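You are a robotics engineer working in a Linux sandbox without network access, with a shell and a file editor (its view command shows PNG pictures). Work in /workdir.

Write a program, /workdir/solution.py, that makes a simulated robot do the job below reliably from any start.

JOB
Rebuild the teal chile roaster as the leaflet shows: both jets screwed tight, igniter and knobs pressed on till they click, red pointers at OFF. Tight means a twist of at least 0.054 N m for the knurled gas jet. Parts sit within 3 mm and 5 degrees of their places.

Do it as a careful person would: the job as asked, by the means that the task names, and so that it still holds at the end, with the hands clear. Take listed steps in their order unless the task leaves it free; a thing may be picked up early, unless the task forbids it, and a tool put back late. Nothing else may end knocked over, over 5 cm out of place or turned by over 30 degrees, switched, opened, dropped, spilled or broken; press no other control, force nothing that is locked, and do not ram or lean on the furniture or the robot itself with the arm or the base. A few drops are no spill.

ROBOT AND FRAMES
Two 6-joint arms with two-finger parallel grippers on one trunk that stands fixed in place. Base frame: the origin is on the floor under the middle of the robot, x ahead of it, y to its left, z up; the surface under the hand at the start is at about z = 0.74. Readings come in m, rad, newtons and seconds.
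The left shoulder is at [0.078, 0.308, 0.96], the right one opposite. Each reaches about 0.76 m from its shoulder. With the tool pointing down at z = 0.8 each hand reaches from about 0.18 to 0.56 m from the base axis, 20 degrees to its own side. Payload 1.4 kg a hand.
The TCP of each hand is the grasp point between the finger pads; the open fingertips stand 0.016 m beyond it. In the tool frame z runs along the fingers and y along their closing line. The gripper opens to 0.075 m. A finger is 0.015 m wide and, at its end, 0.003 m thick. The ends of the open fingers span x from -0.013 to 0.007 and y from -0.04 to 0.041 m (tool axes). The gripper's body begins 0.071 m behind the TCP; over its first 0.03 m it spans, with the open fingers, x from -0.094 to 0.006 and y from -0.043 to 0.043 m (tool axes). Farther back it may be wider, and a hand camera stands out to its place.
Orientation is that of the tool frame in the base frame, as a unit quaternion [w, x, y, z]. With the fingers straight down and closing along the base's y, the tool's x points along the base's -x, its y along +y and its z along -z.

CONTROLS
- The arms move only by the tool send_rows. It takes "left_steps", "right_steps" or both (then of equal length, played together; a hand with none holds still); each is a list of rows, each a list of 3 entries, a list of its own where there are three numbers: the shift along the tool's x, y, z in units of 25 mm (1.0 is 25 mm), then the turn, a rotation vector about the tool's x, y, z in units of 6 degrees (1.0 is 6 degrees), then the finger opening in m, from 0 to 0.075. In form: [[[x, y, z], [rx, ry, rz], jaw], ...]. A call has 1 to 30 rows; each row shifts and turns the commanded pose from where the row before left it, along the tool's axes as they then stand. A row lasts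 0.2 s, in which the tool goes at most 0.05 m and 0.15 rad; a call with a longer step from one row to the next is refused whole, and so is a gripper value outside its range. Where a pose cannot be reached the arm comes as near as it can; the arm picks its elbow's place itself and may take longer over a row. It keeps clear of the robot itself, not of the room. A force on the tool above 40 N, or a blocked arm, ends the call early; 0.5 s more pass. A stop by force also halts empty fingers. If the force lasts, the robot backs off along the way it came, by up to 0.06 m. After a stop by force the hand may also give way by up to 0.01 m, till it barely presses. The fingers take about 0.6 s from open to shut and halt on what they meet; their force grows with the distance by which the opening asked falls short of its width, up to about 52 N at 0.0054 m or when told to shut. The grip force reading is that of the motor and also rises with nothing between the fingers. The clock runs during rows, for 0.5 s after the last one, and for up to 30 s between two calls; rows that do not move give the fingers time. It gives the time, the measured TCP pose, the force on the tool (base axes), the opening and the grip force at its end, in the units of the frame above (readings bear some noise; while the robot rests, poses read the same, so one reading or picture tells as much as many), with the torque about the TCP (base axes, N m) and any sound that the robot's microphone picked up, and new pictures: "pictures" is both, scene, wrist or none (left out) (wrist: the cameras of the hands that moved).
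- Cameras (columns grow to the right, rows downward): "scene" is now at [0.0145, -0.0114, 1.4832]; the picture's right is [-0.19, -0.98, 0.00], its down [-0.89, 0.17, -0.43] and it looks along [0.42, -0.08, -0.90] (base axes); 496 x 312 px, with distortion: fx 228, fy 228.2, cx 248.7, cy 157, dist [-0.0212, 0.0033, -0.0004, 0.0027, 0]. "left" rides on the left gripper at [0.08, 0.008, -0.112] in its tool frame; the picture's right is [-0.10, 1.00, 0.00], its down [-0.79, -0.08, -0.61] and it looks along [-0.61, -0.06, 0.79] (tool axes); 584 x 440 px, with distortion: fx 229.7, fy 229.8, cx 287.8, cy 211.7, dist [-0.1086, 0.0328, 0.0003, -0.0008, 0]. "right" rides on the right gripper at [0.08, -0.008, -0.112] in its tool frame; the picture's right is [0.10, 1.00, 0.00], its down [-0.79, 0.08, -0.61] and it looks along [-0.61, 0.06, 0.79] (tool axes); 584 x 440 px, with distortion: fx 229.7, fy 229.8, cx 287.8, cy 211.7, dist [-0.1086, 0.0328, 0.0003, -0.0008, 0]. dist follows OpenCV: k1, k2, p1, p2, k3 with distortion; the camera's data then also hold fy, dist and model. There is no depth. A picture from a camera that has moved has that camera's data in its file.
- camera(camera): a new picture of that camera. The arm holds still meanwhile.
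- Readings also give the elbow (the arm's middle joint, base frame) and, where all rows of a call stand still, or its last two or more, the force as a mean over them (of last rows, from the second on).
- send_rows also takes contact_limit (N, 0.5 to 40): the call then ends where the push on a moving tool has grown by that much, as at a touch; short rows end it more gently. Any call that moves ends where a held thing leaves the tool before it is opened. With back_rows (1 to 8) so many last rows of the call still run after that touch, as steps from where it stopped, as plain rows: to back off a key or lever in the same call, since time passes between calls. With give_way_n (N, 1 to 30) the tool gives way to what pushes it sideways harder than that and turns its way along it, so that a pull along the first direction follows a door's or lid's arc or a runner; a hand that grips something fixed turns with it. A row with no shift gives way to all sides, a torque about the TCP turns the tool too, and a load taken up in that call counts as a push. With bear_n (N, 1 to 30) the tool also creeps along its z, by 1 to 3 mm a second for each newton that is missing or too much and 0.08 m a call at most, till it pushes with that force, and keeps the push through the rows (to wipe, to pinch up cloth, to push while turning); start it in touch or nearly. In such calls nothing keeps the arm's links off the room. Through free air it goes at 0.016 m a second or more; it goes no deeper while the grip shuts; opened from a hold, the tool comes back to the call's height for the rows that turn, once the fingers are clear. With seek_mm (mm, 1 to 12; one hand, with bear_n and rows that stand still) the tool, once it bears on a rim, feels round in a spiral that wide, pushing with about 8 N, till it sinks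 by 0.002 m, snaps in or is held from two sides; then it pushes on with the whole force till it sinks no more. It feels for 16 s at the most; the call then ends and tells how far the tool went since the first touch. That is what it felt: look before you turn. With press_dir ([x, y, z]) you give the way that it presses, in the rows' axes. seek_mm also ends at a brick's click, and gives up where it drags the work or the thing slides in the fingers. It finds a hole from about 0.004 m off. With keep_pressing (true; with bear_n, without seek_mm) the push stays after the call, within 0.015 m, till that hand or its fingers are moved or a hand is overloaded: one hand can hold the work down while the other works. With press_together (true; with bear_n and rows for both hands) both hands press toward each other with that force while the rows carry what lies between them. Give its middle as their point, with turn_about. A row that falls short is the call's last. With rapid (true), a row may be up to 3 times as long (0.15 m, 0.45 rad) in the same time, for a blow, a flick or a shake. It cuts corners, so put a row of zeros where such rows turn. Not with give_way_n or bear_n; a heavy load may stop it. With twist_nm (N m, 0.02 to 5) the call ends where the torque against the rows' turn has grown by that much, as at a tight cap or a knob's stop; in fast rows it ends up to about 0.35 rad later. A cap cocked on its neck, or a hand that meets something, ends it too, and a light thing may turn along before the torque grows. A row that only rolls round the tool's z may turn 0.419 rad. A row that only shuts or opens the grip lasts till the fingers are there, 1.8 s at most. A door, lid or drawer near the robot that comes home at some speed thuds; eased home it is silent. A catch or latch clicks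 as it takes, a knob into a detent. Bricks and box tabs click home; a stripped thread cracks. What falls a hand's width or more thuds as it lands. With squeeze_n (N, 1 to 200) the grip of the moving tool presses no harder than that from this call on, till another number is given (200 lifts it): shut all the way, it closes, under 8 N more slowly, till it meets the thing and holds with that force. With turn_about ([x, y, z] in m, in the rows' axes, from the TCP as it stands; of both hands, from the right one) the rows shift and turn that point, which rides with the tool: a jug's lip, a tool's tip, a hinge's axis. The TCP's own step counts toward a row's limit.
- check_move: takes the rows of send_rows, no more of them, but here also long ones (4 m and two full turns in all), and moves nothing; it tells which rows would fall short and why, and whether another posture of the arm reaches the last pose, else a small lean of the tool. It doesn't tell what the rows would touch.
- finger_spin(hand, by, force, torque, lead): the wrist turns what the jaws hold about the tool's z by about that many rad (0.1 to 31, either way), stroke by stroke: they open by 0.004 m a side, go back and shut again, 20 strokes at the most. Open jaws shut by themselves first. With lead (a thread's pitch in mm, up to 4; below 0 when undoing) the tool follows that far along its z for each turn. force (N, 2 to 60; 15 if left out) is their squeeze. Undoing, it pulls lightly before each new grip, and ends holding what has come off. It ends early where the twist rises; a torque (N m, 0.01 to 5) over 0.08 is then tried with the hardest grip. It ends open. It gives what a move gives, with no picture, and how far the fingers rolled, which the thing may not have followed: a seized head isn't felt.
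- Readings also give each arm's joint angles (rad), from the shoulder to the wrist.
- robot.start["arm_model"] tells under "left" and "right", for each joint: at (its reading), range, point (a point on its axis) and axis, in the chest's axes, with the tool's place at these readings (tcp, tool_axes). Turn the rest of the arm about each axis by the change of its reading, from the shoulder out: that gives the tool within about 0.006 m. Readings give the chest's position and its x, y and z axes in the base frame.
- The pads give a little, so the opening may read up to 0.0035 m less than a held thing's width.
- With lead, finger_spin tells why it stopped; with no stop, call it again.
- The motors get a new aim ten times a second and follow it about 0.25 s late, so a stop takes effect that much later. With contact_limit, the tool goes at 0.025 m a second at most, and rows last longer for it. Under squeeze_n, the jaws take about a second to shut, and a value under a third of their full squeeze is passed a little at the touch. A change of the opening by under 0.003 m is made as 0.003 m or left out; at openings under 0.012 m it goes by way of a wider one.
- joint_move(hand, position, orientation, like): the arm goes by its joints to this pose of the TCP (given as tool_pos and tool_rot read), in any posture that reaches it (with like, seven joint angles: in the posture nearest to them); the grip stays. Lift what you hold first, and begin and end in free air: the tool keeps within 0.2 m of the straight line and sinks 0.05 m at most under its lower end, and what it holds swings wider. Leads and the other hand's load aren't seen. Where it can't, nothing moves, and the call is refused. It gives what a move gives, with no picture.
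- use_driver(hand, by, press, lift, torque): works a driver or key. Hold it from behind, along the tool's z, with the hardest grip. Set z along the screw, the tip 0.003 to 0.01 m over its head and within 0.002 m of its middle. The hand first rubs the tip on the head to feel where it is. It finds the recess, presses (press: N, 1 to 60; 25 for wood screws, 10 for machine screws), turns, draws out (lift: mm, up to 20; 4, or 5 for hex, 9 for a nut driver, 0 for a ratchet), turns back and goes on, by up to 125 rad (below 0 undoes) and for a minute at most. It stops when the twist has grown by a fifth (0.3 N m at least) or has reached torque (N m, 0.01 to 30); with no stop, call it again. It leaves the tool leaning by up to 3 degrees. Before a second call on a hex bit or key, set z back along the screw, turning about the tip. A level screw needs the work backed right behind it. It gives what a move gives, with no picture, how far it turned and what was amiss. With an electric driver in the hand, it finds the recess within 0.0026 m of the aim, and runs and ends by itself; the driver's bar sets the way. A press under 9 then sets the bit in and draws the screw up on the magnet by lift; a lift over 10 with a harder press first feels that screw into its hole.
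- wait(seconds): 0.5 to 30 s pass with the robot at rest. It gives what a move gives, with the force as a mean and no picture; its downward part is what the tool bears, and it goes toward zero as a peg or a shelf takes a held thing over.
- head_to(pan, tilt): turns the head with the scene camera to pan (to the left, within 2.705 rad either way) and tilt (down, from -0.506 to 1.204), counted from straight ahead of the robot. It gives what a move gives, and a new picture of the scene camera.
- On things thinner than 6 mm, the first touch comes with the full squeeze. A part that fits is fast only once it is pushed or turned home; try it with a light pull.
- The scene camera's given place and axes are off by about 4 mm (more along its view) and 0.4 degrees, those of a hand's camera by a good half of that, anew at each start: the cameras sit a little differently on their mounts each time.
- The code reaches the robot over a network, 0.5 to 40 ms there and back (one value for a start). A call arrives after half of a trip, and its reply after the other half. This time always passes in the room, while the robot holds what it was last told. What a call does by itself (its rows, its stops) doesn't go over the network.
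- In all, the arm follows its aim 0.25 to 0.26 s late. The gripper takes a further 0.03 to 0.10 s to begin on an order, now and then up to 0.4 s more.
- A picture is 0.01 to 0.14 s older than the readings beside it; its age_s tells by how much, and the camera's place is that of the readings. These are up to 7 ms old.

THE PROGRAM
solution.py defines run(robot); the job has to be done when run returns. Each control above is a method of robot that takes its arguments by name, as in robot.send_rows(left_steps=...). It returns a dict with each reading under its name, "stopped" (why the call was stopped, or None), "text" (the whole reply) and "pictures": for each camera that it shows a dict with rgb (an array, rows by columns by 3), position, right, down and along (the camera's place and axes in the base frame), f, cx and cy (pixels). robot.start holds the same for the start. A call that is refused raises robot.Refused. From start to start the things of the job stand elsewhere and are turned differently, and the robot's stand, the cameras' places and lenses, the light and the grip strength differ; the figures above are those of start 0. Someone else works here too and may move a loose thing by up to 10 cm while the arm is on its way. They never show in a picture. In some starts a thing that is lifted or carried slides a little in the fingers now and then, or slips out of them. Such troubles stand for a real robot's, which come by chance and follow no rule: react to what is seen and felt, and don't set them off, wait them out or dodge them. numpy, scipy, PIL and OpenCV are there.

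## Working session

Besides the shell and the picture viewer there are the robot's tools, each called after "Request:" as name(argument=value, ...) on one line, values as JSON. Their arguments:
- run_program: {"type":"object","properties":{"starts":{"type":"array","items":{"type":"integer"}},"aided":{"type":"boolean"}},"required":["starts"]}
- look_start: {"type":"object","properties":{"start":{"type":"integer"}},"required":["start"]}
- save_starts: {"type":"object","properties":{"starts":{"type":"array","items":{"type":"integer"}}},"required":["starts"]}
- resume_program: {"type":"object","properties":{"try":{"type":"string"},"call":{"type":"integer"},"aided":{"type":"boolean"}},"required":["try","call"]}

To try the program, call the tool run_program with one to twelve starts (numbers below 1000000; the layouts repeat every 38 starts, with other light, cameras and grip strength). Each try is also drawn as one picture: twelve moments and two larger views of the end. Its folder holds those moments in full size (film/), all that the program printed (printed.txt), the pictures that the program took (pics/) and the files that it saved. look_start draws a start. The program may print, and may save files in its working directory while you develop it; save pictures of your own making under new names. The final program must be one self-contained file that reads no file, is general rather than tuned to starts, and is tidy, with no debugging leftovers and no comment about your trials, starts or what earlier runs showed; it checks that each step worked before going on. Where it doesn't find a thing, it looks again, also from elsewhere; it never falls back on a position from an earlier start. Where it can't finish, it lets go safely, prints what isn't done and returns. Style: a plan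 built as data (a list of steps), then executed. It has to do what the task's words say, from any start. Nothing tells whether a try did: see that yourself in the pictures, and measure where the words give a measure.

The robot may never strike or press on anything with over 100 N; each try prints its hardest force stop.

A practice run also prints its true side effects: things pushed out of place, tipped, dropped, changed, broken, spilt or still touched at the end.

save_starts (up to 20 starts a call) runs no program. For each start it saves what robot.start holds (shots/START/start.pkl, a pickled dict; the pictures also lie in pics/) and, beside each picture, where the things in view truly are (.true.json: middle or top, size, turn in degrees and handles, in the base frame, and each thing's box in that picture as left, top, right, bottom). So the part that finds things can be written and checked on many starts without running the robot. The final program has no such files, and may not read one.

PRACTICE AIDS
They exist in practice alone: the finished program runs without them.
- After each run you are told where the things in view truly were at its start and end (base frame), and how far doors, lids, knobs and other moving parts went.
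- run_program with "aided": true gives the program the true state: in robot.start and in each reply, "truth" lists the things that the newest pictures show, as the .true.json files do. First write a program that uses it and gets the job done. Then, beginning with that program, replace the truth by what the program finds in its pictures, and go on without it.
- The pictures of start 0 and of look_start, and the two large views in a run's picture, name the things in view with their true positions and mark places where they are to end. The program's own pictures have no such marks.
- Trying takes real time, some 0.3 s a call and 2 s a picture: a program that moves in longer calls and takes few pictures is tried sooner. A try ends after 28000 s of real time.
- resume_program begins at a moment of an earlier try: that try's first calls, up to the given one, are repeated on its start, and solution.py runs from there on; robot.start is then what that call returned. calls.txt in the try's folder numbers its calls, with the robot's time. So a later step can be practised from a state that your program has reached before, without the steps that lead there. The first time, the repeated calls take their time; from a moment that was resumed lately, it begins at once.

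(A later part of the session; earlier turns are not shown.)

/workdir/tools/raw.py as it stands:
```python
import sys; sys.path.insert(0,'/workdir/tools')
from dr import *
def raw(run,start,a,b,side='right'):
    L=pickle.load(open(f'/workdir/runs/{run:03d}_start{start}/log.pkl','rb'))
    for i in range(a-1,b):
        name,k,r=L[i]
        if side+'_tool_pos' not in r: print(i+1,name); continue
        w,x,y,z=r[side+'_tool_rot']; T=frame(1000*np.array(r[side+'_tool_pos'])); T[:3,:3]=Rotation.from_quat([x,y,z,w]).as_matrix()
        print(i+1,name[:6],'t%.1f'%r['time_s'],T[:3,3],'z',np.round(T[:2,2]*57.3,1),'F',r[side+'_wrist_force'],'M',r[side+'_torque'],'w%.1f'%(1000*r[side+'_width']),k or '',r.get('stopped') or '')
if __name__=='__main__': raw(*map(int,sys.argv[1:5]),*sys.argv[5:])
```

Request:
run_program(starts=[24,27,35,9,11,3], aided=true)

```text
start 24: the program ran to its end; ended at 198 s after 97 calls; force stops 0; side effects: none; picture: runs/050_start24/film.png
truly, at the start (base frame, m): chile roaster middle [0.554, -0.101, 0.779], turned -87.0 degrees; burner body middle [0.647, 0.121, 0.767], turned -90.0 degrees; large flame ring middle [0.647, 0.267, 0.753], turned -90.0 degrees; large flame cover middle [0.498, 0.265, 0.752], turned -90.0 degrees; small flame ring middle [0.342, 0.259, 0.747], turned -54.0 degrees; small flame cover middle [0.53, 0.155, 0.753], turned -90.0 degrees; pan support middle [0.468, -0.38, 0.784], turned 178.0 degrees; pan support middle [0.467, -0.42, 0.784], turned 178.0 degrees; pan support middle [0.466, -0.46, 0.784], turned 178.0 degrees; pan support middle [0.464, -0.5, 0.784], turned 178.0 degrees; roasting screen middle [0.623, -0.398, 0.758], turned -91.0 degrees; knurled gas jet middle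 [0.429, -0.279, 0.77], turned -92.0 degrees; knurled gas jet middle [0.475, -0.28, 0.77], turned -92.0 degrees; spark igniter middle [0.4, -0.307, 0.746], turned -110.0 degrees; gas knob middle [0.485, 0.078, 0.76], turned -69.0 degrees; gas knob middle [0.445, 0.159, 0.76], turned -125.0 degrees
truly, at the end (base frame, m): chile roaster middle [0.491, -0.101, 0.779], turned -86.0 degrees; burner body middle [0.647, 0.121, 0.767], turned -90.0 degrees; large flame ring middle [0.647, 0.267, 0.753], turned -90.0 degrees; large flame cover middle [0.498, 0.265, 0.752], turned -90.0 degrees; small flame ring middle [0.342, 0.259, 0.747], turned -54.0 degrees; small flame cover middle [0.53, 0.155, 0.753], turned -90.0 degrees; pan support middle [0.468, -0.38, 0.784], turned 178.0 degrees; roasting screen middle [0.623, -0.398, 0.758], turned -91.0 degrees; knurled gas jet middle [0.429, -0.279, 0.77], turned -92.0 degrees; knurled gas jet middle [0.475, -0.28, 0.77], turned -92.0 degrees; spark igniter middle [0.4, -0.307, 0.746], turned -110.0 degrees; gas knob middle [0.485, 0.078, 0.76], turned -69.0 degrees; gas knob middle [0.445, 0.159, 0.76], turned -125.0 degrees; mill spindle middle [0.445, 0.398, 0.838], turned -90.0 degrees; crank washer middle [0.445, 0.448, 0.778], turned -90.0 degrees; spindle block middle [0.445, 0.42, 0.758], turned -90.0 degrees
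Traceback (most recent call last):
  File "/workdir/tools/dr.py", line 86, in go
    if body: body(B(REC[0]))
             ~~~~^^^^^^^^^^^
  File "solution.py", line 7, in body
    for work in (get_bearings,bring_roaster,Bench.survey_parts): core.persist(b,work)
                                                                 ~~~~~~~~~~~~^^^^^^^^
  File "/workdir/tools/dr.py", line 83, in logged
    say('=====',work.__name__,*[s.name for s in a],'real %.0f cpu %.0f'%(time.time()-T0,time.process_time())); DEADLINE[0]=REC[0].t+CAP[0] if CAP[0] else 1e9; return persist(bench,work,*a)
                                                                                                                                                                      ~~~~~~~^^^^^^^^^^^^^^^
  File "/workdir/tools/core.py", line 2227, in persist
    raise Trouble(str(trouble))
core.Trouble: the right arm stopped: stopped in row 7 (right hand): the held thing left the tool; the commanded pose is now the measured one

start 27: the program ran to its end; ended at 440 s after 231 calls; force stops 0; side effects: none; picture: runs/050_start27/film.png
truly, at the start (base frame, m): chile roaster middle [0.541, 0.047, 0.779], turned -96.0 degrees; burner body middle [0.647, 0.271, 0.767], turned -90.0 degrees; large flame ring middle [0.647, 0.417, 0.753], turned -90.0 degrees; large flame cover middle [0.498, 0.415, 0.752], turned -90.0 degrees; small flame cover middle [0.53, 0.305, 0.753], turned -90.0 degrees; pan support middle [0.464, -0.235, 0.784], turned -180.0 degrees; pan support middle [0.464, -0.275, 0.784], turned -180.0 degrees; pan support middle [0.464, -0.315, 0.784], turned -180.0 degrees; pan support middle [0.464, -0.355, 0.784], turned -180.0 degrees; roasting screen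 middle [0.622, -0.25, 0.758], turned -90.0 degrees; knurled gas jet middle [0.422, -0.135, 0.77], turned -90.0 degrees; knurled gas jet middle [0.468, -0.135, 0.77], turned -90.0 degrees; spark igniter middle [0.504, -0.165, 0.746], turned -133.0 degrees; gas knob middle [0.445, 0.237, 0.76], turned -65.0 degrees; gas knob middle [0.445, 0.309, 0.76], turned -125.0 degrees; parts stand middle [0.445, -0.245, 0.751], turned -90.0 degrees
truly, at the end (base frame, m): chile roaster middle [0.33, 0.049, 0.779], turned -89.0 degrees; large flame cover middle [0.498, 0.415, 0.752], turned -90.0 degrees; small flame ring middle [0.53, 0.233, 0.753], turned -90.0 degrees; small flame cover middle [0.53, 0.305, 0.753], turned -90.0 degrees; pan support middle [0.464, -0.235, 0.784], turned 180.0 degrees; pan support middle [0.464, -0.275, 0.784], turned 180.0 degrees; pan support middle [0.464, -0.315, 0.784], turned 180.0 degrees; pan support middle [0.464, -0.355, 0.784], turned 180.0 degrees; roasting screen middle [0.622, -0.25, 0.758], turned -90.0 degrees; knurled gas jet middle [0.353, 0.027, 0.811], turned -8.0 degrees; spark igniter middle [0.504, -0.165, 0.746], turned -133.0 degrees; gas knob middle [0.445, 0.237, 0.76], turned -65.0 degrees; gas knob middle [0.445, 0.309, 0.76], turned -125.0 degrees; parts stand middle [0.445, -0.245, 0.751], turned -90.0 degrees; burner board middle [0.56, 0.345, 0.743], turned -90.0 degrees

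start 35: the program ran to its end; ended at 619 s after 332 calls; force stops 0; side effects: none; picture: runs/050_start35/film.png
truly, at the start (base frame, m): chile roaster middle [0.608, -0.057, 0.779], turned -90.0 degrees; burner body middle [0.766, 0.17, 0.767], turned -144.0 degrees; large flame ring middle [0.697, 0.317, 0.753], turned -90.0 degrees; large flame cover middle [0.548, 0.315, 0.752], turned -90.0 degrees; small flame ring middle [0.598, 0.128, 0.753], turned -108.0 degrees; small flame cover middle [0.392, 0.236, 0.747], turned -14.0 degrees; pan support middle [0.514, -0.335, 0.784], turned -180.0 degrees; pan support middle [0.514, -0.375, 0.784], turned -180.0 degrees; pan support middle [0.514, -0.415, 0.784], turned -180.0 degrees; pan support middle [0.514, -0.455, 0.784], turned -180.0 degrees; roasting screen middle [0.661, -0.363, 0.758], turned -90.0 degrees; knurled gas jet middle [0.472, -0.235, 0.77], turned -90.0 degrees; gas knob middle [0.495, 0.137, 0.76], turned -65.0 degrees; gas knob middle [0.523, 0.216, 0.76], turned -34.0 degrees; mill spindle middle [0.495, 0.448, 0.838], turned -90.0 degrees; crank washer middle [0.495, 0.498, 0.778], turned -90.0 degrees
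truly, at the end (base frame, m): chile roaster middle [0.328, -0.046, 0.779], turned -100.0 degrees; burner body middle [0.766, 0.17, 0.767], turned -144.0 degrees; large flame ring middle [0.697, 0.317, 0.753], turned -90.0 degrees; large flame cover middle [0.548, 0.315, 0.752], turned -90.0 degrees; small flame ring middle [0.598, 0.128, 0.753], turned -108.0 degrees; small flame cover middle [0.392, 0.236, 0.747], turned -14.0 degrees; pan support middle [0.514, -0.335, 0.784], turned -180.0 degrees; pan support middle [0.514, -0.375, 0.784], turned -180.0 degrees; pan support middle [0.514, -0.415, 0.784], turned -180.0 degrees; roasting screen middle [0.661, -0.363, 0.758], turned -90.0 degrees; knurled gas jet middle [0.353, -0.029, 0.811], turned -77.0 degrees; knurled gas jet middle [0.408, -0.25, 0.747], turned 112.0 degrees; spark igniter middle [0.495, -0.285, 0.769], turned -90.0 degrees; gas knob middle [0.495, 0.137, 0.76], turned -65.0 degrees; gas knob middle [0.523, 0.216, 0.76], turned -34.0 degrees; parts stand middle [0.495, -0.345, 0.751], turned -90.0 degrees

start 9: the program ran to its end; ended at 575 s after 294 calls; force stops 0; side effects: roaster jet1 is still touched; picture: runs/050_start9/film.png
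truly, at the start (base frame, m): chile roaster middle [0.512, -0.002, 0.779], turned 89.0 degrees; burner body middle [0.647, 0.221, 0.767], turned -90.0 degrees; large flame ring middle [0.647, 0.367, 0.753], turned -90.0 degrees; large flame cover middle [0.498, 0.365, 0.752], turned -90.0 degrees; small flame ring middle [0.53, 0.183, 0.753], turned -90.0 degrees; small flame cover middle [0.53, 0.255, 0.753], turned -90.0 degrees; pan support middle [0.464, -0.285, 0.784], turned 180.0 degrees; pan support middle [0.464, -0.325, 0.784], turned 180.0 degrees; pan support middle [0.464, -0.365, 0.784], turned 180.0 degrees; pan support middle [0.464, -0.405, 0.784], turned 180.0 degrees; roasting screen middle [0.62, -0.322, 0.758], turned -94.0 degrees; knurled gas jet middle [0.422, -0.185, 0.77], turned -90.0 degrees; knurled gas jet middle [0.468, -0.185, 0.77], turned -90.0 degrees; spark igniter middle [0.389, -0.239, 0.746], turned 137.0 degrees; gas knob middle [0.445, 0.187, 0.76], turned -65.0 degrees; gas knob middle [0.445, 0.259, 0.76], turned -125.0 degrees
truly, at the end (base frame, m): chile roaster middle [0.346, 0.001, 0.779], turned 89.0 degrees; burner body middle [0.647, 0.221, 0.767], turned -90.0 degrees; large flame ring middle [0.647, 0.367, 0.753], turned -90.0 degrees; large flame cover middle [0.498, 0.365, 0.752], turned -90.0 degrees; small flame ring middle [0.53, 0.183, 0.753], turned -90.0 degrees; small flame cover middle [0.53, 0.255, 0.753], turned -90.0 degrees; pan support middle [0.464, -0.285, 0.784], turned 180.0 degrees; pan support middle [0.464, -0.325, 0.784], turned 180.0 degrees; pan support middle [0.464, -0.365, 0.784], turned 180.0 degrees; pan support middle [0.464, -0.405, 0.784], turned 180.0 degrees; roasting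 screen middle [0.62, -0.322, 0.758], turned -94.0 degrees; knurled gas jet middle [0.324, -0.02, 0.811], turned -151.0 degrees; knurled gas jet middle [0.331, -0.189, 0.747], turned 94.0 degrees; spark igniter middle [0.393, -0.244, 0.746], turned -14.0 degrees; gas knob middle [0.445, 0.187, 0.76], turned -65.0 degrees; gas knob middle [0.445, 0.259, 0.76], turned -125.0 degrees

start 11: the program ran to its end; ended at 504 s after 263 calls; force stops 0; side effects: none; picture: runs/050_start11/film.png
truly, at the start (base frame, m): chile roaster middle [0.568, -0.013, 0.779], turned -88.0 degrees; burner body middle [0.647, 0.221, 0.767], turned -90.0 degrees; large flame ring middle [0.63, 0.349, 0.753], turned -91.0 degrees; large flame cover middle [0.454, 0.371, 0.752], turned -87.0 degrees; small flame ring middle [0.53, 0.183, 0.753], turned -90.0 degrees; small flame cover middle [0.546, 0.245, 0.753], turned -173.0 degrees; pan support middle [0.464, -0.285, 0.784], turned -180.0 degrees; pan support middle [0.464, -0.325, 0.784], turned -180.0 degrees; pan support middle [0.464, -0.365, 0.784], turned -180.0 degrees; pan support middle [0.464, -0.405, 0.784], turned -180.0 degrees; roasting screen middle [0.626, -0.401, 0.758], turned 89.0 degrees; knurled gas jet middle [0.422, -0.185, 0.77], turned -90.0 degrees; knurled gas jet middle [0.468, -0.185, 0.77], turned -90.0 degrees; spark igniter middle [0.389, -0.229, 0.746], turned 139.0 degrees; gas knob middle [0.469, 0.174, 0.76], turned -133.0 degrees; gas knob middle [0.477, 0.26, 0.76], turned -178.0 degrees
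truly, at the end (base frame, m): chile roaster middle [0.334, -0.01, 0.779], turned -95.0 degrees; burner body middle [0.647, 0.221, 0.767], turned -90.0 degrees; large flame ring middle [0.63, 0.349, 0.753], turned -91.0 degrees; large flame cover middle [0.454, 0.371, 0.752], turned -87.0 degrees; small flame ring middle [0.53, 0.183, 0.753], turned -90.0 degrees; small flame cover middle [0.546, 0.245, 0.753], turned -173.0 degrees; pan support middle [0.464, -0.285, 0.784], turned 180.0 degrees; pan support middle [0.464, -0.325, 0.784], turned 180.0 degrees; roasting screen middle [0.626, -0.401, 0.758], turned 89.0 degrees; knurled gas jet middle [0.357, 0.01, 0.811], turned 40.0 degrees; knurled gas jet middle [0.404, -0.153, 0.748], turned -113.0 degrees; spark igniter middle [0.389, -0.229, 0.746], turned 139.0 degrees; gas knob middle [0.469, 0.174, 0.76], turned -133.0 degrees; gas knob middle [0.477, 0.26, 0.76], turned -178.0 degrees; parts stand middle [0.445, -0.295, 0.751], turned -90.0 degrees; mill spindle middle [0.445, 0.498, 0.838], turned -90.0 degrees

start 3: the program ran to its end; ended at 884 s after 474 calls; force stops 0; side effects: roaster jet1 is still touched; picture: runs/050_start3/film.png
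truly, at the start (base frame, m): chile roaster middle [0.566, -0.11, 0.779], turned -90.0 degrees; burner body middle [0.647, 0.121, 0.767], turned -90.0 degrees; large flame ring middle [0.679, 0.264, 0.753], turned -98.0 degrees; large flame cover middle [0.498, 0.265, 0.752], turned -90.0 degrees; small flame ring middle [0.53, 0.083, 0.753], turned -90.0 degrees; small flame cover middle [0.504, 0.156, 0.753], turned 130.0 degrees; pan support middle [0.468, -0.391, 0.784], turned -179.0 degrees; pan support middle [0.468, -0.431, 0.784], turned -179.0 degrees; pan support middle [0.469, -0.471, 0.784], turned -179.0 degrees; pan support middle [0.47, -0.511, 0.784], turned -179.0 degrees; roasting screen middle [0.622, -0.4, 0.758], turned -90.0 degrees; knurled gas jet middle [0.424, -0.291, 0.77], turned -89.0 degrees; knurled gas jet middle [0.47, -0.291, 0.77], turned -89.0 degrees; spark igniter middle [0.392, -0.345, 0.746], turned -126.0 degrees; gas knob middle [0.431, 0.078, 0.76], turned 70.0 degrees; gas knob middle [0.353, 0.195, 0.754], turned 69.0 degrees
truly, at the end (base frame, m): chile roaster middle [0.334, -0.104, 0.779], turned -97.0 degrees; burner body middle [0.647, 0.121, 0.767], turned -90.0 degrees; large flame ring middle [0.679, 0.264, 0.753], turned -98.0 degrees; large flame cover middle [0.498, 0.265, 0.752], turned -90.0 degrees; small flame ring middle [0.53, 0.083, 0.753], turned -90.0 degrees; small flame cover middle [0.504, 0.156, 0.753], turned 130.0 degrees; pan support middle [0.468, -0.391, 0.784], turned -179.0 degrees; pan support middle [0.468, -0.431, 0.784], turned -179.0 degrees; pan support middle [0.469, -0.471, 0.784], turned -179.0 degrees; pan support middle [0.47, -0.511, 0.784], turned -179.0 degrees;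 roasting screen middle [0.622, -0.4, 0.758], turned -90.0 degrees; knurled gas jet middle [0.284, -0.338, 0.747], turned -17.0 degrees; spark igniter middle [0.392, -0.345, 0.746], turned -126.0 degrees; gas knob middle [0.431, 0.078, 0.76], turned 70.0 degrees; gas knob middle [0.353, 0.195, 0.754], turned 69.0 degrees; parts stand middle [0.449, -0.401, 0.751], turned -89.0 degrees
```

```bash
cd /workdir; python tools/lg.py 50 24 1 14 100 | cut -c1-170 | grep -v "^  \|Trace"| head -30; python tools/raw.py 50 24 20 56 | cut -c1-150
```

```text
##### 050_start24
#14 ===== bring_roaster real 44 cpu 4
#22 gripped 17.80 18.80 (0.1 1.1 3.5 | 0.4 -0.2 0.1)
#25 ** send_rows stopped in row 4 (right hand): the arm was blocked; the commanded pose is now the measured one
#26 ** send_rows stopped in row 13 (right hand): the arm was blocked; the commanded pose is now the measured one
#28 ** send_rows stopped in row 3 (right hand): the arm was blocked; the commanded pose is now the measured one
#30 ** send_rows stopped in row 3 (right hand): the arm was blocked; the commanded pose is now the measured one
#31 ** send_rows stopped in row 13 (right hand): the arm was blocked; the commanded pose is now the measured one
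#32 ** send_rows stopped in row 13 (right hand): the arm was blocked; the commanded pose is now the measured one
#33 ** send_rows stopped in row 14 (right hand): the arm was blocked; the commanded pose is now the measured one
#34 ** send_rows stopped in row 14 (right hand): the arm was blocked; the commanded pose is now the measured one
#35 ** send_rows stopped in row 14 (right hand): the arm was blocked; the commanded pose is now the measured one
#36 drag (455.4 -98.4 821.4 | yaw 35.3 tilt 20.2) (64.3 1.7 0.7 | -0.1 -2.5 0.1) 17.00 17.50
#49 gripped 17.50 18.80 (1.8 0.1 3.8 | 0.4 -0.6 -0.1)
#53 ** send_rows stopped in row 4 (right hand): the arm was blocked; the commanded pose is now the measured one
#56 ** send_rows stopped in row 3 (right hand): the arm was blocked; the commanded pose is now the measured one
#57 ** send_rows stopped in row 14 (right hand): the arm was blocked; the commanded pose is now the measured one
#58 ** send_rows stopped in row 14 (right hand): the arm was blocked; the commanded pose is now the measured one
#59 ** send_rows stopped in row 13 (right hand): the arm was blocked; the commanded pose is now the measured one
#60 ** send_rows stopped in row 14 (right hand): the arm was blocked; the commanded pose is now the measured one
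#62 ** send_rows stopped in row 3 (right hand): the arm was blocked; the commanded pose is now the measured one
#63 ** send_rows stopped in row 14 (right hand): the arm was blocked; the commanded pose is now the measured one
#63 TROUBLE the roaster has slipped out of the fingers
#64 ** send_rows stopped in row 1 (right hand): the held thing left the tool; the commanded pose is now the measured one
#64 TROUBLE the right arm stopped: stopped in row 1 (right hand): the held thing left the tool; the commanded pose is now the measured one
#76 TROUBLE something is in the fingers' way
#85 TROUBLE something is in the fingers' way
#96 gripped 5.00 4.80 (-1.5 0.9 2.0 | 0.3 -1.1 1.6)
#97 ** send_rows stopped in row 7 (right hand): the held thing left the tool; the commanded pose is now the measured one
#97 TROUBLE the right arm stopped: stopped in row 7 (right hand): the held thing left the tool; the commanded pose is now the measured one
20 send_r t43.5 [502.7 -93.8 822.3] z [15.8 13.1] F [-1.0, 0.5, 1.7] M [0.01, 0.01, 0.0] w33.7  
21 send_r t45.6 [502.9 -94.3 822.3] z [15.8 13.4] F [-0.5, 0.4, 0.9] M [0.04, 0.09, 0.02] w33.3  
22 send_r t46.5 [502.6 -94.8 822.1] z [15.6 13.5] F [-1.0, -0.9, 1.8] M [0.03, 0.06, 0.03] w17.8 {'squeeze_n': 200} 
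23 send_r t48.5 [496.8 -91.9 823.6] z [17.8 15.1] F [9.9, -0.3, -3.8] M [0.29, 0.06, 0.08] w17.8  
24 send_r t49.8 [495.7 -90.9 823.9] z [18.7 15.5] F [17.3, 0.3, -1.1] M [0.43, -0.01, 0.16] w17.8  
25 send_r t51.6 [499.2 -93.1 823.9] z [20.  14.4] F [-0.8, -1.2, 2.2] M [-0.06, -0.12, -0.06] w17.8  stopped in row 4 (right hand): the arm was blocke
26 send_r t55.3 [493.4 -93.2 823.6] z [18.4 14. ] F [-4.8, -2.6, 0.9] M [-0.08, -0.16, -0.09] w17.8  stopped in row 13 (right hand): the arm was block
27 send_r t58.4 [482.5 -89.5 823.7] z [17.1 14.5] F [22.3, 3.3, -1.9] M [0.06, -0.09, -0.15] w17.8  
28 send_r t60.0 [481.  -92.4 824. ] z [18.7 13.7] F [-2.5, -3.1, 3.9] M [-0.07, -0.17, -0.17] w17.8  stopped in row 3 (right hand): the arm was blocke
29 send_r t63.1 [470.8 -89.1 823.6] z [17.3 14.3] F [19.0, -0.5, 0.5] M [0.07, -0.34, -0.09] w17.8  
30 send_r t64.8 [470.1 -91.8 824.3] z [18.8 13.2] F [-4.0, -2.2, 1.0] M [-0.1, -0.22, -0.08] w17.8  stopped in row 3 (right hand): the arm was blocked
31 send_r t68.4 [468.2 -92.  824.3] z [19.4 13.6] F [-3.8, -2.0, 4.7] M [-0.1, -0.12, -0.17] w17.8  stopped in row 13 (right hand): the arm was blocke
32 send_r t72.1 [467.2 -91.6 824.5] z [19.2 13.4] F [-3.0, -2.4, 1.3] M [-0.15, -0.22, -0.14] w17.8  stopped in row 13 (right hand): the arm was block
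33 send_r t75.9 [464.4 -91.7 824.8] z [19.2 13.4] F [-4.2, -2.6, 1.0] M [-0.11, -0.24, -0.17] w17.8  stopped in row 14 (right hand): the arm was block
34 send_r t79.7 [464.3 -91.7 824.8] z [19.6 13.2] F [-3.0, -2.5, 5.4] M [-0.11, -0.18, -0.14] w17.5  stopped in row 14 (right hand): the arm was block
35 send_r t83.6 [462.5 -91.6 824.9] z [19.5 13.2] F [-1.7, -2.3, 3.9] M [-0.18, -0.19, -0.13] w17.5  stopped in row 14 (right hand): the arm was block
36 send_r t86.9 [454.6 -88.5 823.3] z [17.9 13.6] F [22.4, 2.2, -4.2] M [0.01, -0.4, -0.23] w17.5  
37 send_r t89.4 [461.8 -90.9 825.1] z [19.3 13.3] F [0.3, -2.9, 0.1] M [0.07, -0.13, -0.1] w17.5  
38 send_r t90.4 [458.5 -89.5 823.8] z [18.8 13.3] F [-1.0, -2.7, 0.7] M [0.03, -0.07, -0.08] w32.3  
39 send_r t91.7 [451.1 -90.4 849.1] z [16.3 13. ] F [0.8, 0.9, -0.6] M [-0.01, -0.04, -0.03] w32.7  
40 camera
41 send_r t93.6 [457.4 -89.4 831.7] z [7.4 8. ] F [0.8, -0.5, 1.1] M [-0.01, 0.08, -0.02] w32.7  
42 send_r t95.8 [455.9 -90.9 825.4] z [6.8 7.3] F [-0.3, -0.5, -0.7] M [0.02, -0.03, -0.04] w32.7  
43 camera
44 send_r t98.0 [463.  -92.8 833.3] z [8.9 7.3] F [1.5, -0.4, -0.5] M [-0.01, 0.0, 0.02] w32.7  
45 send_r t99.2 [465.2 -89.4 820.4] z [9.7 7.7] F [4.4, 2.0, 5.0] M [0.02, 0.19, 0.09] w32.7  
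46 send_r t101.4 [464.8 -90.4 820.3] z [9.7 7.6] F [1.7, 0.9, 2.0] M [0.01, 0.03, 0.01] w32.7  
47 send_r t103.5 [465.  -90.6 820.1] z [9.7 7.5] F [2.1, 1.3, 3.0] M [-0.03, 0.08, 0.03] w32.7  
48 send_r t105.6 [465.5 -91.9 820. ] z [9.9 7.6] F [3.1, 2.4, 3.0] M [0.01, 0.11, 0.0] w32.7  
49 send_r t106.5 [465.7 -92.8 819.9] z [9.9 7.5] F [-3.0, -0.1, 1.8] M [-0.07, -0.09, -0.09] w17.5 {'squeeze_n': 200} 
50 send_r t108.5 [459.7 -89.3 821.8] z [12.5  9.3] F [10.8, -0.5, -4.5] M [0.14, 0.04, -0.03] w17.5  
51 send_r t109.8 [458.5 -88.2 822. ] z [13.4  9.5] F [19.1, 1.0, -3.1] M [0.26, 0.11, 0.13] w17.5  
52 send_r t111.2 [457.4 -88.  821.4] z [13.2  9.5] F [17.5, -2.7, -4.2] M [0.35, 0.03, 0.06] w17.5  
53 send_r t113.0 [457.6 -90.  822.1] z [14.4  8.1] F [-1.0, -1.8, 1.5] M [-0.06, -0.17, -0.07] w17.2  stopped in row 4 (right hand): the arm was block
54 send_r t116.1 [449.8 -87.6 821.5] z [12.5  8.3] F [20.2, 0.4, -3.9] M [0.23, -0.08, -0.01] w17.2  
55 send_r t117.3 [444.4 -88.2 821.7] z [12.6  8.3] F [19.4, 1.0, -3.8] M [0.13, -0.28, 0.03] w17.2  
56 send_r t118.9 [446.5 -90.7 822.7] z [14.2  8.4] F [-0.7, -1.2, 2.4] M [-0.09, -0.15, -0.07] w17.2  stopped in row 3 (right hand): the arm was block
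```

```bash
cd /workdir; for s in 27 35 9 11 3; do echo "== $s"; grep -E "study|TROUBLE|DROPPED|rake|route|verdict|drag" runs/050_start$s/log.txt | sed 's/  */ /g' | cut -c1-165; done
```

```text
== 27
#34 t69 drag (383.6 47.1 820.0 | yaw -45.7 tilt 19.6) (7.8 0.0 1.7 | -0.8 -0.9 0.2) 17.00 17.60
#61 t106 drag (301.3 45.3 818.9 | yaw -39.6 tilt 2.7) (20.1 -2.1 1.3 | -1.6 -2.0 0.4) 17.00 17.60
#84 t139 drag (382.1 47.2 818.7 | yaw -73.1 tilt 5.7) (7.4 -0.3 0.8 | -0.1 -1.5 -1.9) 17.00 3.80
#112 t203 study igniter (484.3 -184.5 746.1 | yaw 46.4 tilt 90.0) 1.68 | err [-8.7 -7.9 0.1] tilt 90
#112 t203 route 1.98 right (418.0 -135.6 762.0 | yaw -0.2 tilt 0.0) (419.5 -135.6 781.5 | yaw 0.0 tilt 0.0)
#166 t314 verdict True True [ 0.8 -0.7 0. ] 0
#169 t317 route 0.02 right (464.7 -137.4 762.0 | yaw -0.1 tilt 0.0) (463.6 -136.4 781.5 | yaw 0.0 tilt 0.0)
#182 t347 DROPPED [ 343.7 -240.8 768. ]
#195 t370 study gas jet (355.7 -242.9 739.8 | yaw -0.5 tilt 0.0) 1.49 | err [-4.4 -1.9 -0.2] tilt 0
#195 t370 route 0.01 right (355.7 -242.9 739.8 | yaw -0.5 tilt 0.0) (356.5 -241.6 759.3 | yaw -103.4 tilt 0.0)
#220 t418 verdict True True [ 1. -0.1 0. ] 0
#220 t418 route 0.00 left (348.0 26.5 803.0 | yaw 0.6 tilt 0.0) (348.7 27.8 822.5 | yaw 0.0 tilt 0.0)
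#231 t440 TROUBLE GIVEN UP Trouble('the left arm stopped: stopped in row 4 (left hand): the held thing left the tool; the commanded pose is now the measured one')
== 35
#30 t53 drag (451.8 -55.9 818.7 | yaw 44.2 tilt 34.3) (6.8 -1.1 0.4 | 0.8 -0.8 -0.8) 17.00 17.70
#56 t88 drag (359.9 -56.3 820.7 | yaw 42.3 tilt 16.9) (10.0 0.4 1.0 | 0.7 -1.4 -0.1) 17.00 17.70
#83 t140 drag (435.4 -64.4 819.0 | yaw 69.8 tilt 23.9) (59.9 -7.8 0.4 | -0.9 -3.2 2.2) 17.00 3.50
#106 t174 drag (382.1 -55.9 820.4 | yaw 71.7 tilt 9.8) (5.9 0.0 1.5 | 0.5 -1.0 1.9) 17.00 4.10
#123 t208 route 0.00 right (469.2 -243.4 762.0 | yaw -1.7 tilt 0.0) (470.0 -242.2 781.5 | yaw 0.0 tilt 0.0)
#150 t266 verdict True True [ 0.1 -1.2 0. ] 0
#150 t266 route 0.04 right (516.0 -244.5 762.0 | yaw -0.3 tilt 0.0) (515.6 -243.1 781.5 | yaw 0.0 tilt 0.0)
#160 t287 DROPPED [ 426.3 -278.1 768. ]
#174 t313 study gas jet (435.3 -280.3 747.0 | yaw -140.5 tilt 89.9) 1.71 | err [-1.9 -1.4 0.1] tilt 90
#174 t313 route 113.83 right (435.3 -280.3 747.0 | yaw -140.5 tilt 89.9) (426.8 -287.3 760.2 | yaw 39.5 tilt 30.1)
#174 t313 rake 6.97 (423.7 -288.6 762.9 | yaw -63.4 tilt 0.0) (-28.1 10.5 0.0 | yaw 0.0 tilt 0.0)
#200 t370 study gas jet (430.4 -273.5 747.0 | yaw -160.3 tilt 90.0) 1.79 | err [-2.1 -1.2 0.1] tilt 90
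#200 t370 route 103.80 right (430.4 -273.5 747.0 | yaw -160.3 tilt 90.0) (425.1 -275.4 759.7 | yaw 19.9 tilt 5.0)
#200 t370 rake 3.55 (419.9 -275.2 763.0 | yaw 0.0 tilt 0.0) (-10.1 28.2 0.0 | yaw 0.0 tilt 0.0)
#210 t394 route 100.60 right (422.3 -246.5 747.3 | yaw -169.3 tilt 90.0) (417.8 -247.3 759.5 | yaw 0.0 tilt 0.0)
#210 t394 rake 2.92 (412.4 -250.3 763.3 | yaw 0.0 tilt 0.0) (7.8 -41.3 0.0 | yaw 0.0 tilt 0.0)
#220 t412 route 105.29 right (429.3 -288.7 747.3 | yaw -173.1 tilt 90.0) (422.7 -289.5 760.4 | yaw 6.9 tilt 10.0)
#220 t412 rake 3.68 (418.1 -287.7 763.3 | yaw 0.0 tilt 0.0) (-15.7 39.0 0.0 | yaw 0.0 tilt 0.0)
#229 t429 route 100.60 right (412.8 -245.0 747.3 | yaw -159.2 tilt 90.0) (408.6 -246.6 759.5 | yaw 0.0 tilt 0.0)
#229 t429 rake 2.93 (403.8 -250.6 763.3 | yaw 0.0 tilt 0.0) (14.9 -39.3 0.0 | yaw 0.0 tilt 0.0)
#238 t446 route 102.48 right (427.3 -284.3 747.3 | yaw -159.1 tilt 90.0) (422.1 -286.3 760.0 | yaw 20.9 tilt 5.0)
#238 t446 rake 2.18 (416.9 -286.1 763.3 | yaw 0.0 tilt 0.0) (-15.0 39.2 0.0 | yaw 0.0 tilt 0.0)
#248 t464 route 100.60 right (411.8 -242.0 747.3 | yaw -161.9 tilt 90.0) (407.6 -243.4 759.5 | yaw 0.0 tilt 0.0)
#248 t464 rake 2.55 (402.6 -247.2 763.3 | yaw 0.0 tilt 0.0) (13.0 -39.9 0.0 | yaw 0.0 tilt 0.0)
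#258 t483 route 102.48 right (426.4 -280.8 747.3 | yaw -153.5 tilt 90.0) (421.4 -283.3 760.0 | yaw 26.5 tilt 5.0)
#258 t483 rake 3.00 (416.2 -283.6 763.3 | yaw 0.0 tilt 0.0) (-13.4 26.9 0.0 | yaw 0.0 tilt 0.0)
#267 t499 route 100.60 right (414.6 -253.2 747.3 | yaw -161.3 tilt 90.0) (410.3 -254.6 759.5 | yaw 0.0 tilt 0.0)
#267 t499 rake 3.75 (405.4 -258.4 763.3 | yaw 0.0 tilt 0.0) (9.6 -28.4 0.0 | yaw 0.0 tilt 0.0)
#277 t518 route 102.28 right (425.3 -280.0 747.3 | yaw -153.1 tilt 90.0) (421.3 -282.0 759.5 | yaw 0.0 tilt 0.0)
#277 t518 rake 3.00 (415.1 -282.9 763.3 | yaw 0.0 tilt 0.0) (-13.6 26.7 0.0 | yaw 0.0 tilt 0.0)
#286 t534 route 100.60 right (412.7 -251.2 747.3 | yaw -157.3 tilt 90.0) (408.6 -252.9 759.5 | yaw 0.0 tilt 0.0)
#286 t534 rake 3.14 (403.9 -257.1 763.3 | yaw 0.0 tilt 0.0) (16.2 -38.7 0.0 | yaw 0.0 tilt 0.0)
#295 t550 route 102.48 right (427.5 -291.2 747.3 | yaw -158.3 tilt 90.0) (422.3 -293.3 760.0 | yaw 21.7 tilt 5.0)
#295 t550 rake 1.80 (417.1 -293.2 763.3 | yaw 0.0 tilt 0.0) (-15.5 39.0 0.0 | yaw 0.0 tilt 0.0)
#304 t567 TROUBLE the gas jet does not get nearer to its seat
#306 t570 route 100.60 right (412.2 -251.6 747.3 | yaw -156.4 tilt 90.0) (408.1 -253.4 759.5 | yaw 0.0 tilt 0.0)
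#306 t570 rake 3.14 (403.5 -257.6 763.3 | yaw 0.0 tilt 0.0) (16.8 -38.5 0.0 | yaw 0.0 tilt 0.0)
#318 t593 route 102.69 right (428.6 -289.6 747.3 | yaw -157.6 tilt 90.0) (423.5 -291.7 760.0 | yaw 22.4 tilt 5.0)
#318 t593 rake 2.55 (418.3 -291.7 763.3 | yaw 0.0 tilt 0.0) (-16.0 38.8 0.0 | yaw 0.0 tilt 0.0)
#327 t609 route 100.60 right (412.6 -249.9 747.3 | yaw -160.2 tilt 90.0) (408.3 -251.5 759.5 | yaw 0.0 tilt 0.0)
#327 t609 rake 2.55 (403.5 -255.3 763.3 | yaw 0.0 tilt 0.0) (14.2 -39.5 0.0 | yaw 0.0 tilt 0.0)
#332 t619 TROUBLE GIVEN UP Overtime()
== 9
#36 t70 drag (348.9 -1.8 819.0 | yaw -85.4 tilt 21.9) (12.5 -1.8 1.7 | -0.9 -0.8 1.1) 17.00 4.30
#59 t104 drag (385.6 -1.5 819.7 | yaw -47.2 tilt 24.9) (5.1 -0.8 1.3 | -0.7 -0.4 -0.0) 17.00 17.60
#90 t172 study igniter (376.7 -254.1 746.2 | yaw 47.0 tilt 90.0) 1.41 | err [-1.4 -3.4 0.2] tilt 90
#90 t172 route 0.00 right (420.4 -187.0 762.0 | yaw 0.9 tilt 0.0) (421.9 -187.0 781.5 | yaw 0.0 tilt 0.0)
#116 t219 verdict True True [ 0. -0.9 0. ] 0
#116 t219 route 0.00 right (468.6 -185.5 762.0 | yaw 0.9 tilt 0.0) (469.0 -186.9 781.5 | yaw 180.0 tilt 0.0)
#126 t242 DROPPED [ 364.4 -237.3 768. ]
#139 t263 study gas jet (377.2 -233.2 747.0 | yaw -99.3 tilt 90.0) 1.74 | err [-1.1 -4.1 0.1] tilt 90
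#139 t263 route 609.54 right (377.2 -233.2 747.0 | yaw -99.3 tilt 90.0) (369.2 -243.7 757.8 | yaw 147.5 tilt 35.6)
#139 t263 rake 16.20 (371.5 -230.6 763.0 | yaw 0.0 tilt 0.0) (-41.4 6.8 0.0 | yaw 0.0 tilt 0.0)
#165 t314 study gas jet (341.3 -238.8 747.3 | yaw -41.1 tilt 90.0) 1.59 | err [-2.7 -4. 0.4] tilt 90
#165 t314 route 119.20 right (341.3 -238.8 747.3 | yaw -41.1 tilt 90.0) (344.5 -241.5 760.6 | yaw -41.1 tilt 15.0)
#165 t314 rake 3.30 (338.7 -238.6 763.3 | yaw 0.0 tilt 0.0) (-34.8 -23.4 0.0 | yaw 0.0 tilt 0.0)
#188 t363 study gas jet (330.1 -257.5 747.2 | yaw -1.7 tilt 90.0) 1.49 | err [-1.9 -4.7 0.3] tilt 90
#188 t363 route 117.33 right (330.1 -257.5 747.2 | yaw -1.7 tilt 90.0) (335.4 -257.6 760.3 | yaw -1.7 tilt 10.0)
#188 t363 rake 3.95 (337.0 -255.4 763.2 | yaw 0.0 tilt 0.0) (-9.6 40.9 0.0 | yaw 0.0 tilt 0.0)
#197 t384 route 113.58 right (322.1 -215.8 747.3 | yaw 9.7 tilt 90.0) (329.5 -214.5 759.5 | yaw 0.0 tilt 0.0)
#197 t384 rake 3.00 (329.8 -216.5 763.3 | yaw 0.0 tilt 0.0) (5.0 -29.6 0.0 | yaw 0.0 tilt 0.0)
#206 t402 route 113.58 right (328.0 -245.1 747.3 | yaw 11.7 tilt 90.0) (335.4 -243.6 759.5 | yaw 0.0 tilt 0.0)
#206 t402 rake 1.80 (329.0 -242.9 763.3 | yaw 0.0 tilt 0.0) (-8.5 41.1 0.0 | yaw 0.0 tilt 0.0)
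#215 t420 route 113.58 right (321.0 -201.7 747.3 | yaw 10.0 tilt 90.0) (328.4 -200.4 759.5 | yaw 0.0 tilt 0.0)
#215 t420 rake 1.80 (322.8 -203.4 763.3 | yaw 0.0 tilt 0.0) (7.3 -41.4 0.0 | yaw 0.0 tilt 0.0)
#225 t440 route 113.58 right (326.3 -241.8 747.3 | yaw 9.9 tilt 90.0) (333.6 -240.5 759.5 | yaw 0.0 tilt 0.0)
#225 t440 rake 1.80 (327.3 -239.6 763.3 | yaw 0.0 tilt 0.0) (-7.2 41.4 0.0 | yaw 0.0 tilt 0.0)
#234 t457 route 113.58 right (319.1 -197.7 747.3 | yaw 8.5 tilt 90.0) (326.5 -196.5 759.5 | yaw 0.0 tilt 0.0)
#234 t457 rake 1.80 (320.8 -199.4 763.3 | yaw 0.0 tilt 0.0) (6.2 -41.5 0.0 | yaw 0.0 tilt 0.0)
#244 t477 route 113.58 right (325.8 -238.8 747.3 | yaw 9.4 tilt 90.0) (333.2 -237.6 759.5 | yaw 0.0 tilt 0.0)
#244 t477 rake 1.80 (326.9 -236.6 763.3 | yaw 0.0 tilt 0.0) (-6.8 41.4 0.0 | yaw 0.0 tilt 0.0)
#255 t499 route 113.58 right (318.4 -195.3 747.3 | yaw 12.0 tilt 90.0) (325.7 -193.7 759.5 | yaw 0.0 tilt 0.0)
#255 t499 rake 1.80 (320.2 -197.0 763.3 | yaw 0.0 tilt 0.0) (8.7 -41.1 0.0 | yaw 0.0 tilt 0.0)
#264 t516 route 113.58 right (325.9 -236.9 747.3 | yaw 9.0 tilt 90.0) (333.3 -235.7 759.5 | yaw 0.0 tilt 0.0)
#264 t516 rake 1.80 (326.9 -234.7 763.3 | yaw 0.0 tilt 0.0) (-6.6 41.5 0.0 | yaw 0.0 tilt 0.0)
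#274 t536 route 113.58 right (319.7 -193.0 747.3 | yaw 4.4 tilt 90.0) (327.2 -192.4 759.5 | yaw 0.0 tilt 0.0)
#274 t536 rake 1.80 (321.2 -194.8 763.3 | yaw 0.0 tilt 0.0) (3.2 -41.9 0.0 | yaw 0.0 tilt 0.0)
#284 t555 TROUBLE the gas jet does not get nearer to its seat
#286 t557 route 113.58 right (324.5 -234.1 747.3 | yaw 5.4 tilt 90.0) (332.0 -233.4 759.5 | yaw 0.0 tilt 0.0)
#286 t557 rake 1.80 (325.7 -232.0 763.3 | yaw 0.0 tilt 0.0) (-4.0 41.8 0.0 | yaw 0.0 tilt 0.0)
#294 t575 TROUBLE GIVEN UP Overtime()
== 11
#34 t58 drag (408.3 -10.9 818.9 | yaw 41.7 tilt 31.2) (7.2 -0.2 1.4 | 0.6 -0.9 -1.4) 17.00 17.90
#60 t93 drag (319.3 -6.6 819.4 | yaw 40.1 tilt 14.3) (12.1 1.9 1.6 | 1.1 -1.8 -0.5) 17.00 17.90
#84 t130 drag (383.7 -12.4 817.9 | yaw 80.0 tilt 18.7) (7.5 -0.3 0.8 | 0.3 -1.5 0.5) 17.00 4.40
#111 t189 study igniter (376.0 -241.8 745.7 | yaw 55.5 tilt 90.0) 1.85 | err [-3.9 0.4 -0.3] tilt 90
#120 t208 study gas jet (463.5 -184.3 762.0 | yaw 0.2 tilt 0.1) 1.54 | err [-4.6 0.7 -0. ] tilt 0
#120 t208 route 0.00 right (417.1 -185.4 762.0 | yaw 1.7 tilt 0.0) (418.6 -185.4 781.5 | yaw 0.0 tilt 0.0)
#149 t270 verdict True True [-0.4 -0.4 0. ] 0
#149 t270 route 0.01 right (463.5 -184.3 762.0 | yaw 0.2 tilt 0.1) (464.3 -183.0 781.5 | yaw 77.0 tilt 0.1)
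#161 t292 DROPPED [ 378.3 -187.8 768. ]
#174 t316 study gas jet (383.2 -194.0 747.0 | yaw -138.6 tilt 89.9) 1.85 | err [-3.8 -0.3 0.1] tilt 90
#174 t316 route 116.79 right (383.2 -194.0 747.0 | yaw -138.6 tilt 89.9) (373.5 -202.6 759.6 | yaw 41.4 tilt 40.1)
#174 t316 rake 14.34 (371.6 -201.6 764.1 | yaw 41.4 tilt 15.0) (-5.3 6.0 0.0 | yaw 0.0 tilt 0.0)
#184 t339 route 106.96 right (378.1 -189.9 747.3 | yaw -148.2 tilt 90.0) (371.5 -194.0 760.6 | yaw 31.8 tilt 15.0)
#184 t339 rake 10.45 (374.7 -195.0 763.3 | yaw -90.0 tilt 0.0) (0.3 -8.0 0.0 | yaw 0.0 tilt 0.0)
#195 t360 route 584.86 left (388.3 -200.9 747.3 | yaw -154.3 tilt 90.0) (374.3 -200.9 757.8 | yaw 104.9 tilt 38.3)
#195 t360 rake 14.49 (375.1 -205.1 764.4 | yaw 25.7 tilt 15.0) (-5.6 11.7 0.0 | yaw 0.0 tilt 0.0)
#207 t384 route 806.61 left (400.6 -177.3 753.0 | yaw -164.6 tilt 81.9) (381.0 -177.0 758.4 | yaw 119.8 tilt 52.5)
#207 t384 rake 510.67 (382.4 -185.2 767.5 | yaw 19.7 tilt 31.5) (-11.9 -40.3 0.0 | yaw 0.0 tilt 0.0)
#207 t384 TROUBLE no finger gets behind the gas jet
#221 t409 study gas jet (405.5 -160.7 747.2 | yaw 139.0 tilt 90.0) 1.04 | err [-4.5 -2.5 -0.7] tilt 0
#221 t409 route 1136.28 right (405.5 -160.7 747.2 | yaw 139.0 tilt 90.0) (397.1 -161.8 758.2 | yaw 120.3 tilt 30.4)
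#221 t409 rake inf None None
#221 t409 TROUBLE no finger gets behind the gas jet
#235 t441 study gas jet (407.2 -152.0 747.1 | yaw -160.0 tilt 89.9) 1.04 | err [-4.4 -1.8 -0.8] tilt 0
#235 t441 route 1147.77 right (407.2 -152.0 747.1 | yaw -160.0 tilt 89.9) (395.3 -159.7 758.8 | yaw 55.3 tilt 47.0)
#235 t441 rake inf None None
#235 t441 TROUBLE no finger gets behind the gas jet
#249 t474 study gas jet (399.6 -153.9 740.1 | yaw 0.3 tilt 0.0) 1.02 | err [-4.5 -0.9 0.1] tilt 0
#249 t474 route 1026.99 right (399.6 -153.9 740.1 | yaw 0.3 tilt 0.0) (399.6 -156.4 759.8 | yaw -89.6 tilt 5.0)
#249 t474 TROUBLE the gas jet lies where no hand can take it
#263 t504 study gas jet (405.1 -148.9 747.1 | yaw -139.5 tilt 90.0) 1.04 | err [-4.9 -1.1 -0.8] tilt 0
#263 t504 route 1176.84 right (405.1 -148.9 747.1 | yaw -139.5 tilt 90.0) (397.5 -159.7 759.3 | yaw 80.3 tilt 42.3)
#263 t504 rake inf None None
#263 t504 TROUBLE no finger gets behind the gas jet
#263 t504 TROUBLE GIVEN UP Trouble('no finger gets behind the gas jet')
== 3
#35 t66 drag (408.4 -110.4 819.2 | yaw 43.6 tilt 22.5) (7.9 -0.8 0.6 | 0.8 -1.1 -0.1) 17.00 17.70
#59 t97 drag (317.8 -111.1 818.6 | yaw 22.1 tilt 5.0) (11.5 0.3 0.7 | 0.7 -1.7 0.3) 17.00 17.70
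#85 t132 drag (388.2 -113.2 818.8 | yaw -77.0 tilt 1.8) (12.5 -1.3 1.7 | 0.2 -2.2 0.7) 17.00 4.30
#112 t191 study igniter (398.5 -334.2 745.9 | yaw -124.2 tilt 89.9) 1.74 | err [-2.5 -2.4 -0.1] tilt 90
#121 t209 study gas jet (421.1 -294.3 762.0 | yaw -0.0 tilt 0.0) 1.44 | err [-3. -3.3 -0. ] tilt 0
#121 t209 route 0.00 right (465.0 -299.5 762.0 | yaw 0.5 tilt 0.0) (466.1 -298.4 781.5 | yaw 90.0 tilt 0.0)
#129 t230 TROUBLE something is in the fingers' way
#131 t233 route 0.00 right (421.1 -294.3 762.0 | yaw -0.0 tilt 0.0) (422.6 -294.3 781.5 | yaw -96.3 tilt 0.0)
#157 t278 verdict True True [0.8 0.6 0. ] 0
#160 t281 route 0.00 right (467.8 -295.1 762.0 | yaw 1.0 tilt 0.0) (468.2 -293.7 781.5 | yaw -90.0 tilt 0.0)
#170 t299 DROPPED [ 270.3 -230.8 768. ]
#183 t317 study gas jet (277.4 -226.6 747.1 | yaw -97.6 tilt 90.0) 1.15 | err [-4.7 -3.6 0.2] tilt 90
#183 t317 route 30.76 right (277.4 -226.6 747.1 | yaw -97.6 tilt 90.0) (275.0 -244.5 756.5 | yaw -97.6 tilt 35.0)
#225 t407 verdict True True [1.2 0.9 0. ] 0
#225 t407 route 0.00 right (350.1 -129.4 803.0 | yaw -6.6 tilt 0.0) (351.0 -128.2 822.5 | yaw 0.0 tilt 0.0)
#234 t422 DROPPED [ 326.4 -167.5 827.3]
#247 t441 study gas jet (337.3 -156.6 799.4 | yaw -0.4 tilt 0.1) 1.69 | err [-3.8 -1.6 -0.6] rel [-1.4 -0.8 -0.6] true [ -8.5 -49.8 0. ] tilt 0
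#247 t441 route 1.63 right (337.3 -156.6 799.4 | yaw -0.4 tilt 0.1) (337.7 -155.2 818.9 | yaw -4.0 tilt 0.1)
#254 t459 TROUBLE something is in the fingers' way
#268 t478 study gas jet (337.6 -156.8 799.3 | yaw -0.0 tilt 0.0) 1.72 | err [-3.5 -1.8 -0.7] rel [-1.1 -0.9 -0.7] true [ -8.5 -49.8 0. ] tilt 0
#268 t478 route 6.69 right (337.6 -156.8 799.3 | yaw -0.0 tilt 0.0) (338.5 -153.2 819.2 | yaw 74.8 tilt 10.0)
#296 t532 verdict True True [1.2 0.9 0. ] 0
#296 t532 route 0.00 right (350.1 -130.0 803.0 | yaw -6.6 tilt 0.0) (351.0 -128.8 822.5 | yaw 0.0 tilt 0.0)
#307 t552 DROPPED [ 369.5 -297.4 768. ]
#320 t574 study gas jet (376.5 -299.2 746.8 | yaw 161.6 tilt 89.9) 1.84 | err [-3.1 -3.6 -0.1] tilt 90
#320 t574 route 100.62 right (376.5 -299.2 746.8 | yaw 161.6 tilt 89.9) (372.2 -297.7 759.0 | yaw -11.1 tilt 0.1)
#320 t574 rake 5.22 (366.0 -297.8 762.8 | yaw 0.0 tilt 0.0) (-2.5 -7.6 0.0 | yaw 0.0 tilt 0.0)
#323 t584 TROUBLE the gas jet is not where it was
#337 t610 study gas jet (286.0 -325.8 746.9 | yaw 162.6 tilt 89.9) 1.73 | err [-3.6 -4.4 0. ] tilt 90
#337 t610 route 107.11 right (286.0 -325.8 746.9 | yaw 162.6 tilt 89.9) (282.8 -324.7 759.4 | yaw -17.3 tilt 4.9)
#337 t610 rake 3.04 (288.2 -324.3 762.9 | yaw 0.0 tilt 0.0) (12.5 40.1 0.0 | yaw 0.0 tilt 0.0)
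#363 t657 study gas jet (287.5 -299.5 747.0 | yaw -159.9 tilt 90.0) 1.83 | err [-4.1 -3.2 0.1] tilt 90
#363 t657 route 108.80 right (287.5 -299.5 747.0 | yaw -159.9 tilt 90.0) (283.2 -301.0 759.2 | yaw 120.0 tilt 0.0)
#363 t657 rake 2.07 (289.6 -300.8 763.0 | yaw 0.0 tilt 0.0) (14.4 -39.4 0.0 | yaw 0.0 tilt 0.0)
#372 t678 route 100.60 right (291.5 -332.0 747.3 | yaw -146.8 tilt 90.0) (287.7 -334.5 759.5 | yaw 0.0 tilt 0.0)
#372 t678 rake 1.80 (293.9 -332.8 763.3 | yaw 0.0 tilt 0.0) (23.0 -35.1 0.0 | yaw 0.0 tilt 0.0)
#397 t720 study gas jet (290.4 -344.3 747.0 | yaw 142.5 tilt 89.9) 1.50 | err [-3.9 -4.5 0.1] tilt 90
#397 t720 route 100.61 right (290.4 -344.3 747.0 | yaw 142.5 tilt 89.9) (286.9 -341.6 759.2 | yaw -41.1 tilt 0.1)
#397 t720 rake 1.81 (292.9 -343.7 763.0 | yaw 0.0 tilt 0.0) (25.5 33.3 0.0 | yaw 0.0 tilt 0.0)
#420 t767 study gas jet (300.0 -321.7 747.0 | yaw -177.4 tilt 89.9) 1.76 | err [-4. -4. 0.1] tilt 90
#420 t767 route 100.62 right (300.0 -321.7 747.0 | yaw -177.4 tilt 89.9) (295.4 -321.9 759.2 | yaw 6.1 tilt 0.1)
#420 t767 rake 1.82 (301.6 -323.6 762.9 | yaw 0.0 tilt 0.0) (1.9 -42.0 0.0 | yaw 0.0 tilt 0.0)
#429 t788 route 100.81 right (294.5 -358.0 747.3 | yaw -163.5 tilt 90.0) (290.2 -359.3 759.5 | yaw 0.0 tilt 0.0)
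#429 t788 rake 1.80 (296.6 -359.5 763.3 | yaw 0.0 tilt 0.0) (11.9 -40.3 0.0 | yaw 0.0 tilt 0.0)
#450 t825 study gas jet (291.6 -385.8 747.0 | yaw 102.1 tilt 89.9) 1.58 | err [-3.1 -5. 0.1] tilt 90
#450 t825 route 78.99 right (291.6 -385.8 747.0 | yaw 102.1 tilt 89.9) (289.1 -374.4 759.4 | yaw 102.0 tilt 20.1)
#461 t855 TROUBLE the roaster is not where it was
#474 t884 TROUBLE GIVEN UP Overtime()
```

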